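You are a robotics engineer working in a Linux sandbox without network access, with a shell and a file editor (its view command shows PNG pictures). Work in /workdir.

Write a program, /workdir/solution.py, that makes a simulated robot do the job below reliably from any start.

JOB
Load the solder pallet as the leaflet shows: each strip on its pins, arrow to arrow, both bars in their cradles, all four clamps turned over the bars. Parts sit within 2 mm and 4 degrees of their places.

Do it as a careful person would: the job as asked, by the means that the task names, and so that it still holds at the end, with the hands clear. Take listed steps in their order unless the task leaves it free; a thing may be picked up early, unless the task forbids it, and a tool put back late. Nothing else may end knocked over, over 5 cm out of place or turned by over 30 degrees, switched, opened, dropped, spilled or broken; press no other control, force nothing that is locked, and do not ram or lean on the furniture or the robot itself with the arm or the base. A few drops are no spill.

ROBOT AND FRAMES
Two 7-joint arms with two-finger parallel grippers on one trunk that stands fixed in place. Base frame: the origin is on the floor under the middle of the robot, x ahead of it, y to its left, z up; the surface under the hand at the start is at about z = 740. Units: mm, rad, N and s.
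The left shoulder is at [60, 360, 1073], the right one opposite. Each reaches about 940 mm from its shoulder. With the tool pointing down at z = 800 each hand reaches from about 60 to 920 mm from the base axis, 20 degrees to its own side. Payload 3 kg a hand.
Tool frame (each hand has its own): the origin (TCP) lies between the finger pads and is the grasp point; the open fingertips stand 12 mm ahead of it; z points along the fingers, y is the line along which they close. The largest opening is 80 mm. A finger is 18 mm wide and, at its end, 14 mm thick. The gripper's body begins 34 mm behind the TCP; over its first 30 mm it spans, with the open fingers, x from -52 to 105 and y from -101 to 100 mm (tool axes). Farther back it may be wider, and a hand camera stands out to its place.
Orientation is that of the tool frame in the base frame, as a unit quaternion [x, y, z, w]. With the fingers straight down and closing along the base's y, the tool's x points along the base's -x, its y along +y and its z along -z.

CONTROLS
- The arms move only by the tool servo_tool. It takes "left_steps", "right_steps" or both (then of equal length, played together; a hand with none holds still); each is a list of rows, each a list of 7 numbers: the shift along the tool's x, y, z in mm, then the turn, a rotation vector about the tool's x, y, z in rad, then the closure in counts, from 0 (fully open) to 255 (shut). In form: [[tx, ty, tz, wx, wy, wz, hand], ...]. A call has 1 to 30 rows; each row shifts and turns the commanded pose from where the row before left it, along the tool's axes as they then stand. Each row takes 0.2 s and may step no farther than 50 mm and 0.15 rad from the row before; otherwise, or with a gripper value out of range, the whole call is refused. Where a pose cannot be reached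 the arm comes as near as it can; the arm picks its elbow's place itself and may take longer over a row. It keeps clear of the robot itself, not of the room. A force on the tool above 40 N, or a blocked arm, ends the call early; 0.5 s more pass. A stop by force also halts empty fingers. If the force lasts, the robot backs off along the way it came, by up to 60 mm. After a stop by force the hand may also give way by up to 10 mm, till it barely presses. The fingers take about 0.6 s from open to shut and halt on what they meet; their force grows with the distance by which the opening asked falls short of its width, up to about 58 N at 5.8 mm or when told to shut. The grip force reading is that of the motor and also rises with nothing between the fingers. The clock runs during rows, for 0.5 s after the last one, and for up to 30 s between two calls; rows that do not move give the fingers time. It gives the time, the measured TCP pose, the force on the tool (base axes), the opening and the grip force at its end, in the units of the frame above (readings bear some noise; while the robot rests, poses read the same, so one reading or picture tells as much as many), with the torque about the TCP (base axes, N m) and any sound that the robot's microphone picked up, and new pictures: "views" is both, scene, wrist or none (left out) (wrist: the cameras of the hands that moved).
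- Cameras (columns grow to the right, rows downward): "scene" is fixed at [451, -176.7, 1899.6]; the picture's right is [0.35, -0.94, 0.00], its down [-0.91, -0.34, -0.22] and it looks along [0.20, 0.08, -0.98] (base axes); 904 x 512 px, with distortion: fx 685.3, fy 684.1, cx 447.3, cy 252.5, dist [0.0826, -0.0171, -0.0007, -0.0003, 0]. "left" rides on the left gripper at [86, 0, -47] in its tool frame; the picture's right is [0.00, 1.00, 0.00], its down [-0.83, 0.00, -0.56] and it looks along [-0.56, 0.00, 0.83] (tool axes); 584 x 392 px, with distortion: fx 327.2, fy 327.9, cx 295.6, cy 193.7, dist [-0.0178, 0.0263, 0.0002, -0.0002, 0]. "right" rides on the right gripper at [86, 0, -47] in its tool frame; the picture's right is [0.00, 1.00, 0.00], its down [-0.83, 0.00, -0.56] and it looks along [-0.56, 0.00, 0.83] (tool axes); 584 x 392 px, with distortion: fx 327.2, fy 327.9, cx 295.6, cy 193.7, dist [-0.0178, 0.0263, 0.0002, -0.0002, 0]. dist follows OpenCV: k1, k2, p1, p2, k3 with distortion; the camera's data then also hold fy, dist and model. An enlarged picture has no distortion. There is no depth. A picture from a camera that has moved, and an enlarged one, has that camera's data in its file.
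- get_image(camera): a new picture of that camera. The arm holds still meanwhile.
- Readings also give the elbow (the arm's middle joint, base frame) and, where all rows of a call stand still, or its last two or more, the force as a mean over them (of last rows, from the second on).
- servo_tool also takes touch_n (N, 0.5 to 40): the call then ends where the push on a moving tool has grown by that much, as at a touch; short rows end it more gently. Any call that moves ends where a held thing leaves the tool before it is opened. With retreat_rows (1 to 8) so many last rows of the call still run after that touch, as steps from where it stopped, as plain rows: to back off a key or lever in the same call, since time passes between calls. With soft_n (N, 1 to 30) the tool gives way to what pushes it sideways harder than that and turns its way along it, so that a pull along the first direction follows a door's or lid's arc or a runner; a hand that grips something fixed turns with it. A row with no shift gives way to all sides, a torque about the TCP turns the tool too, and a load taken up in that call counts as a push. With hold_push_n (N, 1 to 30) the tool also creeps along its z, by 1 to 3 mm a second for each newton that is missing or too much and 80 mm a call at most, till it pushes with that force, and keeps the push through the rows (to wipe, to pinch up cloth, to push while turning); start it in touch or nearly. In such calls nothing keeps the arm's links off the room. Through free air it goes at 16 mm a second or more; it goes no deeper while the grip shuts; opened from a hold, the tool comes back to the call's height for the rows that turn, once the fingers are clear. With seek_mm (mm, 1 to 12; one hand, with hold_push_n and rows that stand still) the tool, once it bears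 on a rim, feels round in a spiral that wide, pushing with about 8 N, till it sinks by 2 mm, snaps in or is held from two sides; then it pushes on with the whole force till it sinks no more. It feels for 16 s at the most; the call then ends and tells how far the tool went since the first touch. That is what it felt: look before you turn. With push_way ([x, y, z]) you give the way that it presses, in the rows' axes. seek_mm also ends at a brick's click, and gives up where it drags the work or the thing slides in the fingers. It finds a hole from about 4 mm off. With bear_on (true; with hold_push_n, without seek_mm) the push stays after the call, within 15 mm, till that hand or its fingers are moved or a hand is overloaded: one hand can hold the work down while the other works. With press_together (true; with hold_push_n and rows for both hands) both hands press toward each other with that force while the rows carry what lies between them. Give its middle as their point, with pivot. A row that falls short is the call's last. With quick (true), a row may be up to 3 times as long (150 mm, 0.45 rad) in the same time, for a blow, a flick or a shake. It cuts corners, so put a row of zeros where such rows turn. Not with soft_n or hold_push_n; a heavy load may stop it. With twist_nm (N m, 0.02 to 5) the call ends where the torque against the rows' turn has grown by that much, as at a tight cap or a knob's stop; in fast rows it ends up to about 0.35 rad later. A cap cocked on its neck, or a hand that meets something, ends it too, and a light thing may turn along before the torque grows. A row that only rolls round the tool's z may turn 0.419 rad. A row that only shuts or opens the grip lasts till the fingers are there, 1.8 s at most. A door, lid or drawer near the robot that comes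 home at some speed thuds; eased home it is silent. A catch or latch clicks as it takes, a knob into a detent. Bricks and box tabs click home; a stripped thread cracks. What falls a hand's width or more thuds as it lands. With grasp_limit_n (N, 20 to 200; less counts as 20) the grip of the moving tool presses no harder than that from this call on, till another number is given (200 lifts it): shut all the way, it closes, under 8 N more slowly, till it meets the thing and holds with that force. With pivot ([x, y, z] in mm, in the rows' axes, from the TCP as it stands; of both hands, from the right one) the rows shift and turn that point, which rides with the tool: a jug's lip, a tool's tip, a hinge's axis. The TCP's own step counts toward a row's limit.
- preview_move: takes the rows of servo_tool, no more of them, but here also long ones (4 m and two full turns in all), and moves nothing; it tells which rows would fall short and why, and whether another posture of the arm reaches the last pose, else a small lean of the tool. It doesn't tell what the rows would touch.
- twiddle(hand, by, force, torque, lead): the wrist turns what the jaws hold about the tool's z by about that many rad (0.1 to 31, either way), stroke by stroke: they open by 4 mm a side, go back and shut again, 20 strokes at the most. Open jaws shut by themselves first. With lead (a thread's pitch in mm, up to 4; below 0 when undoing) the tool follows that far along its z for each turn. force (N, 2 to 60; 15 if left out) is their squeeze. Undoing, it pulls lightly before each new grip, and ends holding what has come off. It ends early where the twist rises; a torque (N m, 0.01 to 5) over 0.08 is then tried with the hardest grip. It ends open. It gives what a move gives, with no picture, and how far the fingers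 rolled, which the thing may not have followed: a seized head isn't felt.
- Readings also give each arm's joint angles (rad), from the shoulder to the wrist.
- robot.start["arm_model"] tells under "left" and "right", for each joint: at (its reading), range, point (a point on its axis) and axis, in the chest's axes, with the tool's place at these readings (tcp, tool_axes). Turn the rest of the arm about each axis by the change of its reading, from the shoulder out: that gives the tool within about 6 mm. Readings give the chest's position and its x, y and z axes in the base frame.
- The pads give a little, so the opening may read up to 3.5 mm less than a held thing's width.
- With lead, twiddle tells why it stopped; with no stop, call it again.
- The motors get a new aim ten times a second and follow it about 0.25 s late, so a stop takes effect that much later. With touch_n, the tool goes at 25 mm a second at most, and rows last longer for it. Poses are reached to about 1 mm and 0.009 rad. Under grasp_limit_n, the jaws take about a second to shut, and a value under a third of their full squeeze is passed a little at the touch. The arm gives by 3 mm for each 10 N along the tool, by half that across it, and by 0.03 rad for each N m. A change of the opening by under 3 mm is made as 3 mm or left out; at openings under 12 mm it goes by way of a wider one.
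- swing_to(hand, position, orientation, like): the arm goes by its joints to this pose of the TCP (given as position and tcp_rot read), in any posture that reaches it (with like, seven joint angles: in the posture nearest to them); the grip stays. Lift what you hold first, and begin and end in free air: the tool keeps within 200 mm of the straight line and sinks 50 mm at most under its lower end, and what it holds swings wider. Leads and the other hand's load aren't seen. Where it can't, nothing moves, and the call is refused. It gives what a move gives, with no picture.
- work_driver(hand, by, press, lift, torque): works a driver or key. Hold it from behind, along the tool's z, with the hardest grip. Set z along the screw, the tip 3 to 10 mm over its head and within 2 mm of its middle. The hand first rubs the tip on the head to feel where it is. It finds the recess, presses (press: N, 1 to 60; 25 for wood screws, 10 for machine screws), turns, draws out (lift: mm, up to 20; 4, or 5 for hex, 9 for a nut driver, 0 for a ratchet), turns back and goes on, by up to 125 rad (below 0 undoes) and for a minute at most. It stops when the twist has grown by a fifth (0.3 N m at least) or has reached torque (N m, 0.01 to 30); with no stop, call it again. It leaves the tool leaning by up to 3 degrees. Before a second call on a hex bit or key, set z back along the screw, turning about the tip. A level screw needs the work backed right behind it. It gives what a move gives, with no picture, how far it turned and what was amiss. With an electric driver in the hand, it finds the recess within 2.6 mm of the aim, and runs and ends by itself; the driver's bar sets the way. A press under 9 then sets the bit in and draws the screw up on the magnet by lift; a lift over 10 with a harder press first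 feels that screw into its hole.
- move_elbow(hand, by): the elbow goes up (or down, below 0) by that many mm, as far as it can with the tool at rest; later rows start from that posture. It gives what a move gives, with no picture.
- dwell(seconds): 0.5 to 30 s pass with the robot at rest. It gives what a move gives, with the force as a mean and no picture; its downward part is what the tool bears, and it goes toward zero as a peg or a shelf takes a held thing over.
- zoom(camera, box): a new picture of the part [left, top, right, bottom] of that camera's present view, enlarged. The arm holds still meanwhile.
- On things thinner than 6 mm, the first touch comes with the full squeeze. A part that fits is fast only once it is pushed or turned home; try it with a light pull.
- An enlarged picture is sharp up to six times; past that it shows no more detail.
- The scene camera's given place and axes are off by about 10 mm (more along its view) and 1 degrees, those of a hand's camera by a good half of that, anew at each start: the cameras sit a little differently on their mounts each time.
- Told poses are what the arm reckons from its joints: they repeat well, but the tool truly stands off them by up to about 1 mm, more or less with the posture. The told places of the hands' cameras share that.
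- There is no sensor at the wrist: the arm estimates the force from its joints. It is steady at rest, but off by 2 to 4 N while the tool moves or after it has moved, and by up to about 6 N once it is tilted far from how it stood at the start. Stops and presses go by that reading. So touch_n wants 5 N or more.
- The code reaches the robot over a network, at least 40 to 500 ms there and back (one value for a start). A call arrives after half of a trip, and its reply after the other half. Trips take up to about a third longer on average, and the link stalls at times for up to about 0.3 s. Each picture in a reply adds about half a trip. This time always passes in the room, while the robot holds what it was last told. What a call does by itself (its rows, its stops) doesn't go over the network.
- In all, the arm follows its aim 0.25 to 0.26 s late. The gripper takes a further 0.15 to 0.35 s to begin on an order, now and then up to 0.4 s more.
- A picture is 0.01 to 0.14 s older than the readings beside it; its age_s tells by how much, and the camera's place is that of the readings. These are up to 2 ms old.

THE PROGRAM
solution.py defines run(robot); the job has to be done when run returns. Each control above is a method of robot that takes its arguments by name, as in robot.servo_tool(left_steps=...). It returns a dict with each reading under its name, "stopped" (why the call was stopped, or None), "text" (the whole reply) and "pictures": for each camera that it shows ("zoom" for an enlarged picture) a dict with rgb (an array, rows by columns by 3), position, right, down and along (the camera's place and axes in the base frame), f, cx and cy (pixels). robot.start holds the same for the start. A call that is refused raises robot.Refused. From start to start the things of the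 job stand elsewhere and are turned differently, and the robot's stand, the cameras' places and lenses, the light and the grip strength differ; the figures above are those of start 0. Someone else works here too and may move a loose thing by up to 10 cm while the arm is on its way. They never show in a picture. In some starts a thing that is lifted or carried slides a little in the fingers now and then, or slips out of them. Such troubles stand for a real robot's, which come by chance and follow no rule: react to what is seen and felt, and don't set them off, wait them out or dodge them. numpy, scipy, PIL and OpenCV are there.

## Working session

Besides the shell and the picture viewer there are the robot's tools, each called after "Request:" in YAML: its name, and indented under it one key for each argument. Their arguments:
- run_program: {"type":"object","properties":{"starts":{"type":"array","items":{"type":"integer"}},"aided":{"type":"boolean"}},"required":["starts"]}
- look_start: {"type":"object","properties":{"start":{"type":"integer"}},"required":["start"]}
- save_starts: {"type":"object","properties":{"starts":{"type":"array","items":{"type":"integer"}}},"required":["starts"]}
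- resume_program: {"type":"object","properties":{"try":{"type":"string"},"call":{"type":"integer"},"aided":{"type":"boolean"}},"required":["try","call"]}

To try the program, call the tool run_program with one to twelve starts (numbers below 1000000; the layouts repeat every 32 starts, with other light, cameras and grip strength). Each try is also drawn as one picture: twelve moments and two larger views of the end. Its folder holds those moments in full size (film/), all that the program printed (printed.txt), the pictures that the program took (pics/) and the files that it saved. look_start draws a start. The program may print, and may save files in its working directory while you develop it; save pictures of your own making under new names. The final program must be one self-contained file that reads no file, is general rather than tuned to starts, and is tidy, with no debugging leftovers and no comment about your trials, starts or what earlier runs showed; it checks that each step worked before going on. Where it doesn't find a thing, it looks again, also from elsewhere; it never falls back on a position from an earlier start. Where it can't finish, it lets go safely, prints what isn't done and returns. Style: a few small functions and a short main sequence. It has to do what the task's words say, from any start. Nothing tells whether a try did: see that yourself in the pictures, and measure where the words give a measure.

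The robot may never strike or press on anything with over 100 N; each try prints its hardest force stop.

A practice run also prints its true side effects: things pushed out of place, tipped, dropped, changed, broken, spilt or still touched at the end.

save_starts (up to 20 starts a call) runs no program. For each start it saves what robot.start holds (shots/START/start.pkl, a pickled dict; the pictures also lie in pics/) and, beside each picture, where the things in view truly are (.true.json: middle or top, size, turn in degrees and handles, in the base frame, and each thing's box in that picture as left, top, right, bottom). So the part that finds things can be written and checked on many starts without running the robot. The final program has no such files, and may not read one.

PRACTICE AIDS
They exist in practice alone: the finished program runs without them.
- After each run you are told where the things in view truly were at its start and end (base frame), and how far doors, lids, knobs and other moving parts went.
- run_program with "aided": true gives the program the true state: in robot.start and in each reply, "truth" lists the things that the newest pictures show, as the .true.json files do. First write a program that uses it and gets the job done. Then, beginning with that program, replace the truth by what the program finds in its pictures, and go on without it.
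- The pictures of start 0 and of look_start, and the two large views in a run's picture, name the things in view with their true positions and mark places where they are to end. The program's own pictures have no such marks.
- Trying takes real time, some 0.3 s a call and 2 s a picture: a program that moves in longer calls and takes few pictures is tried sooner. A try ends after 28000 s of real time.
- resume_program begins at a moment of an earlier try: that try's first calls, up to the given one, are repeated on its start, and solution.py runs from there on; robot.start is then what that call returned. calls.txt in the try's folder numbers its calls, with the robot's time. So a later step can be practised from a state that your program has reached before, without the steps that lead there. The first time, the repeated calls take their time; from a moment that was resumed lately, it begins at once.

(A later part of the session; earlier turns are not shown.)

View /workdir/pics/t8.png

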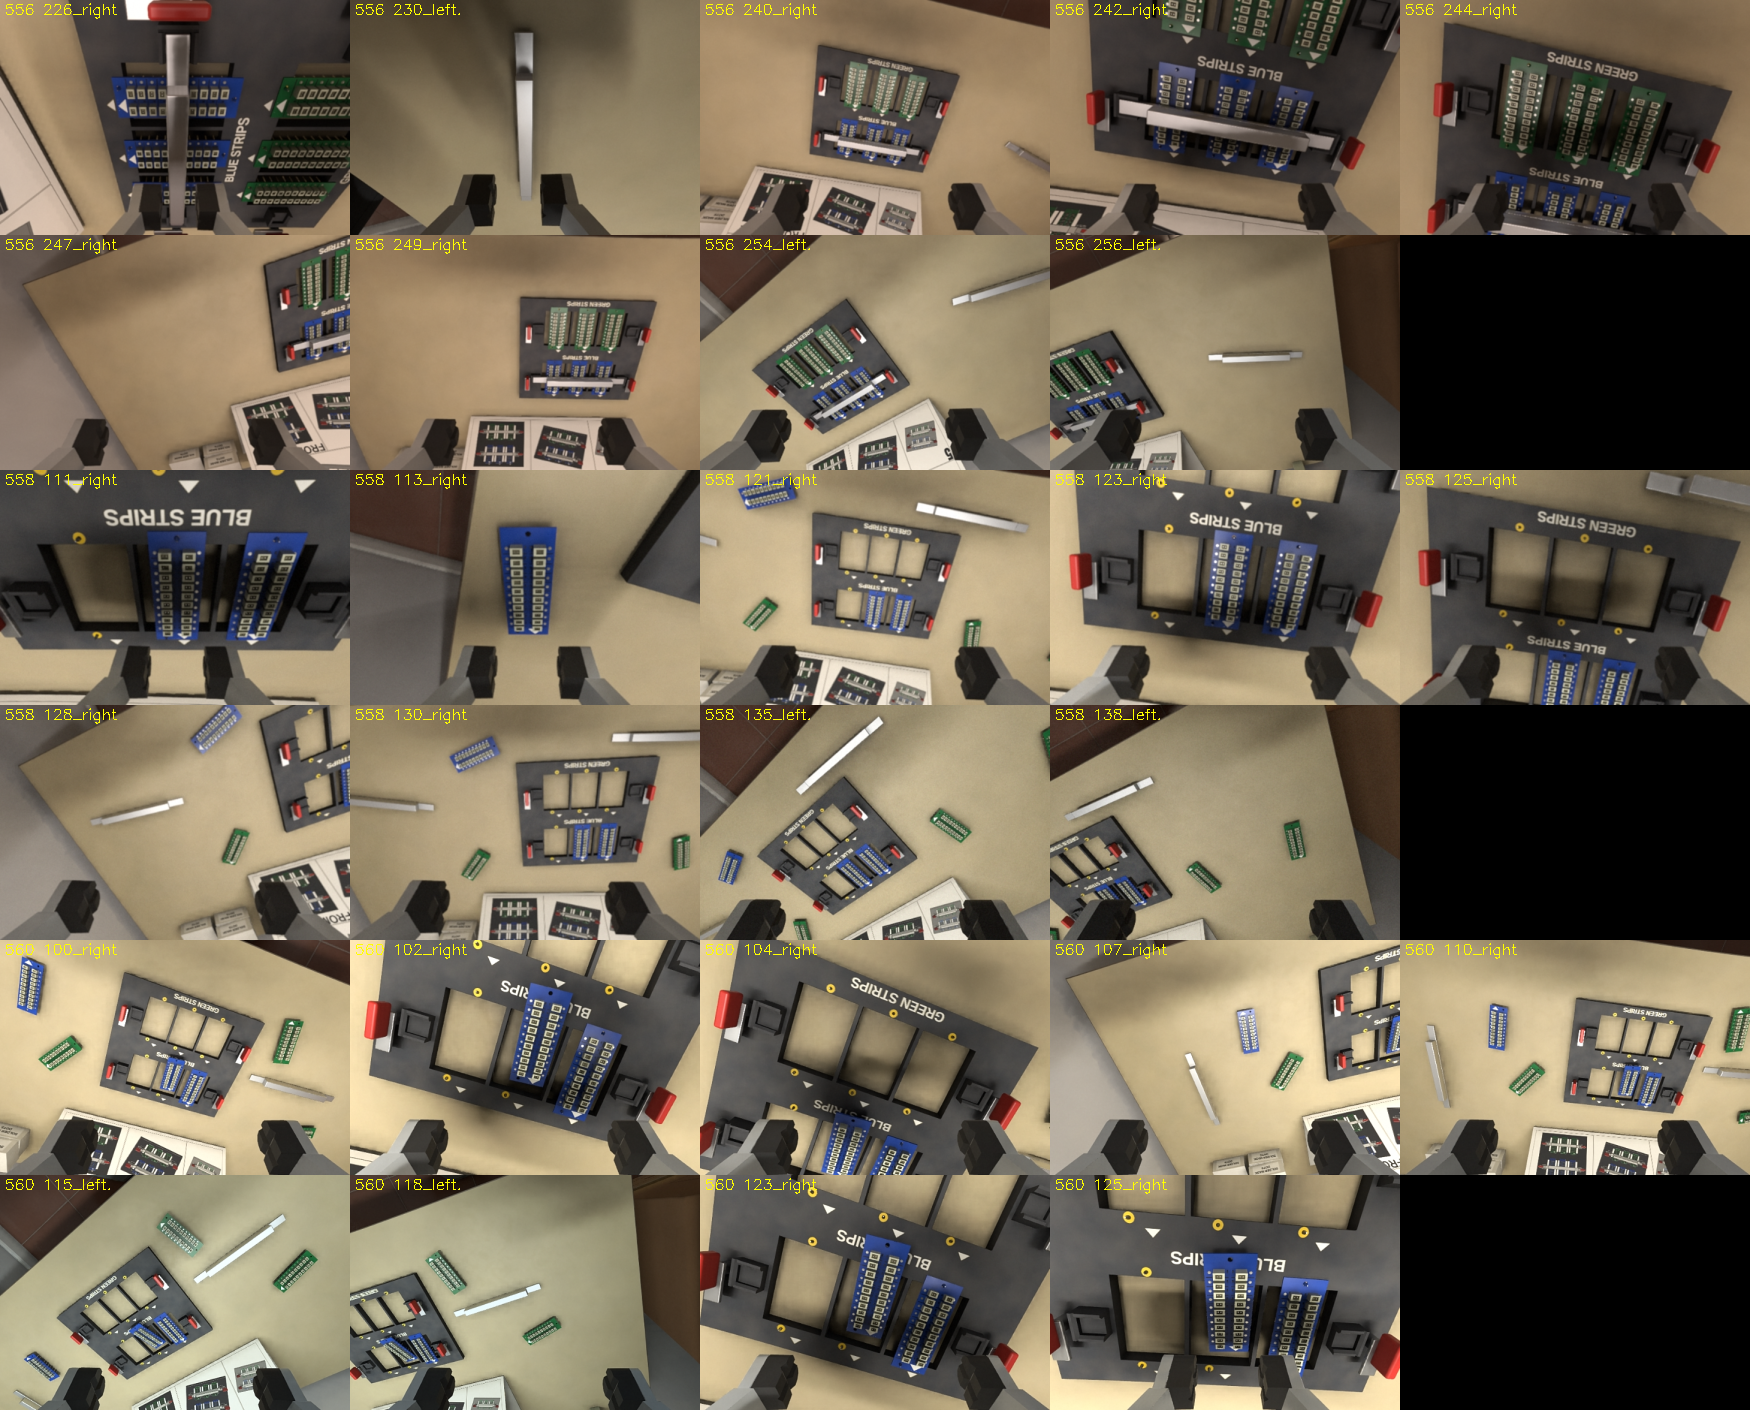

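View /workdir/runs/054_start560/film.png

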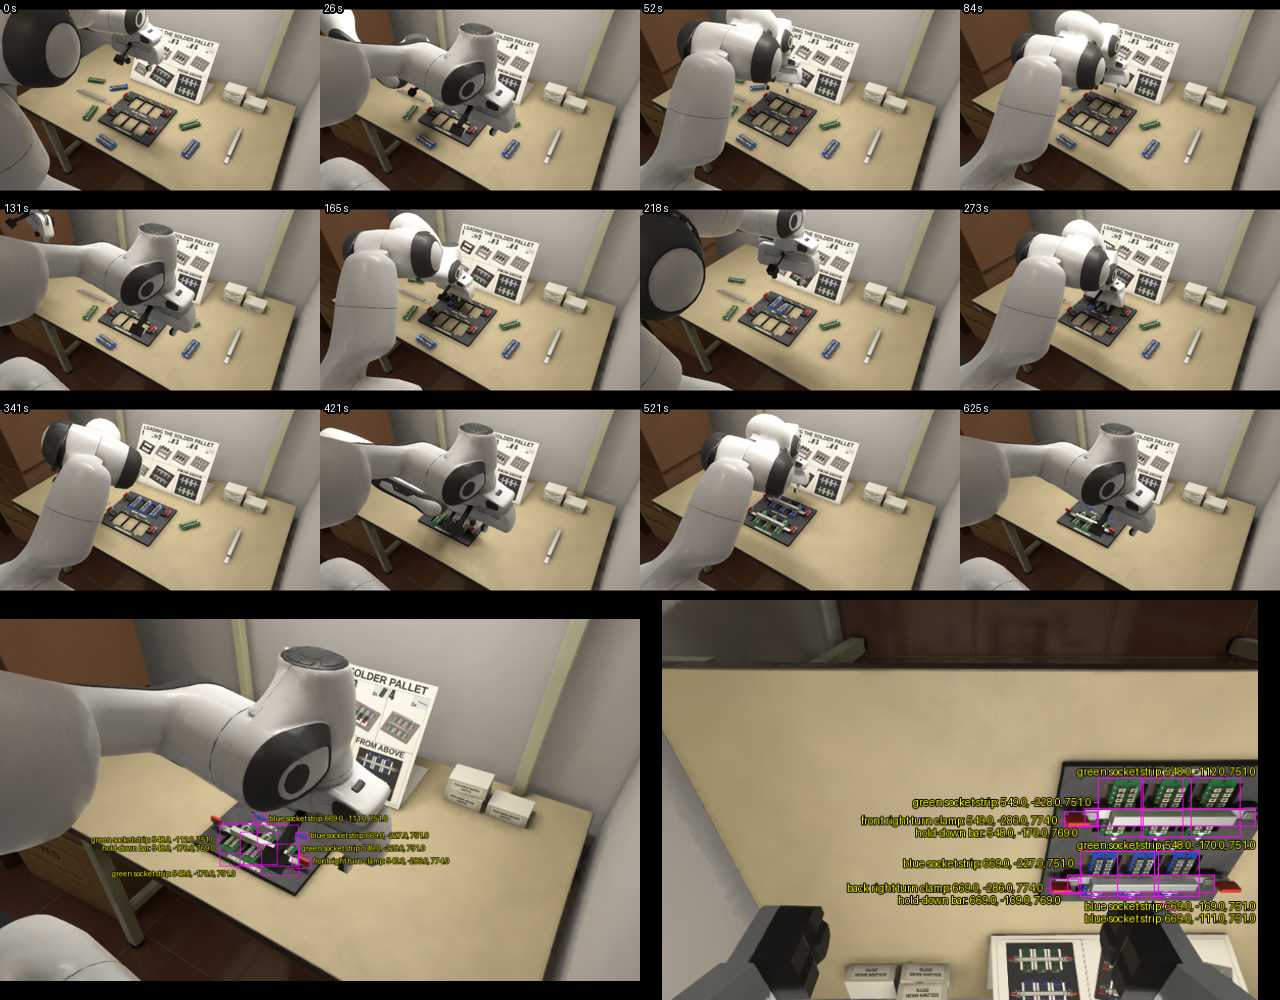

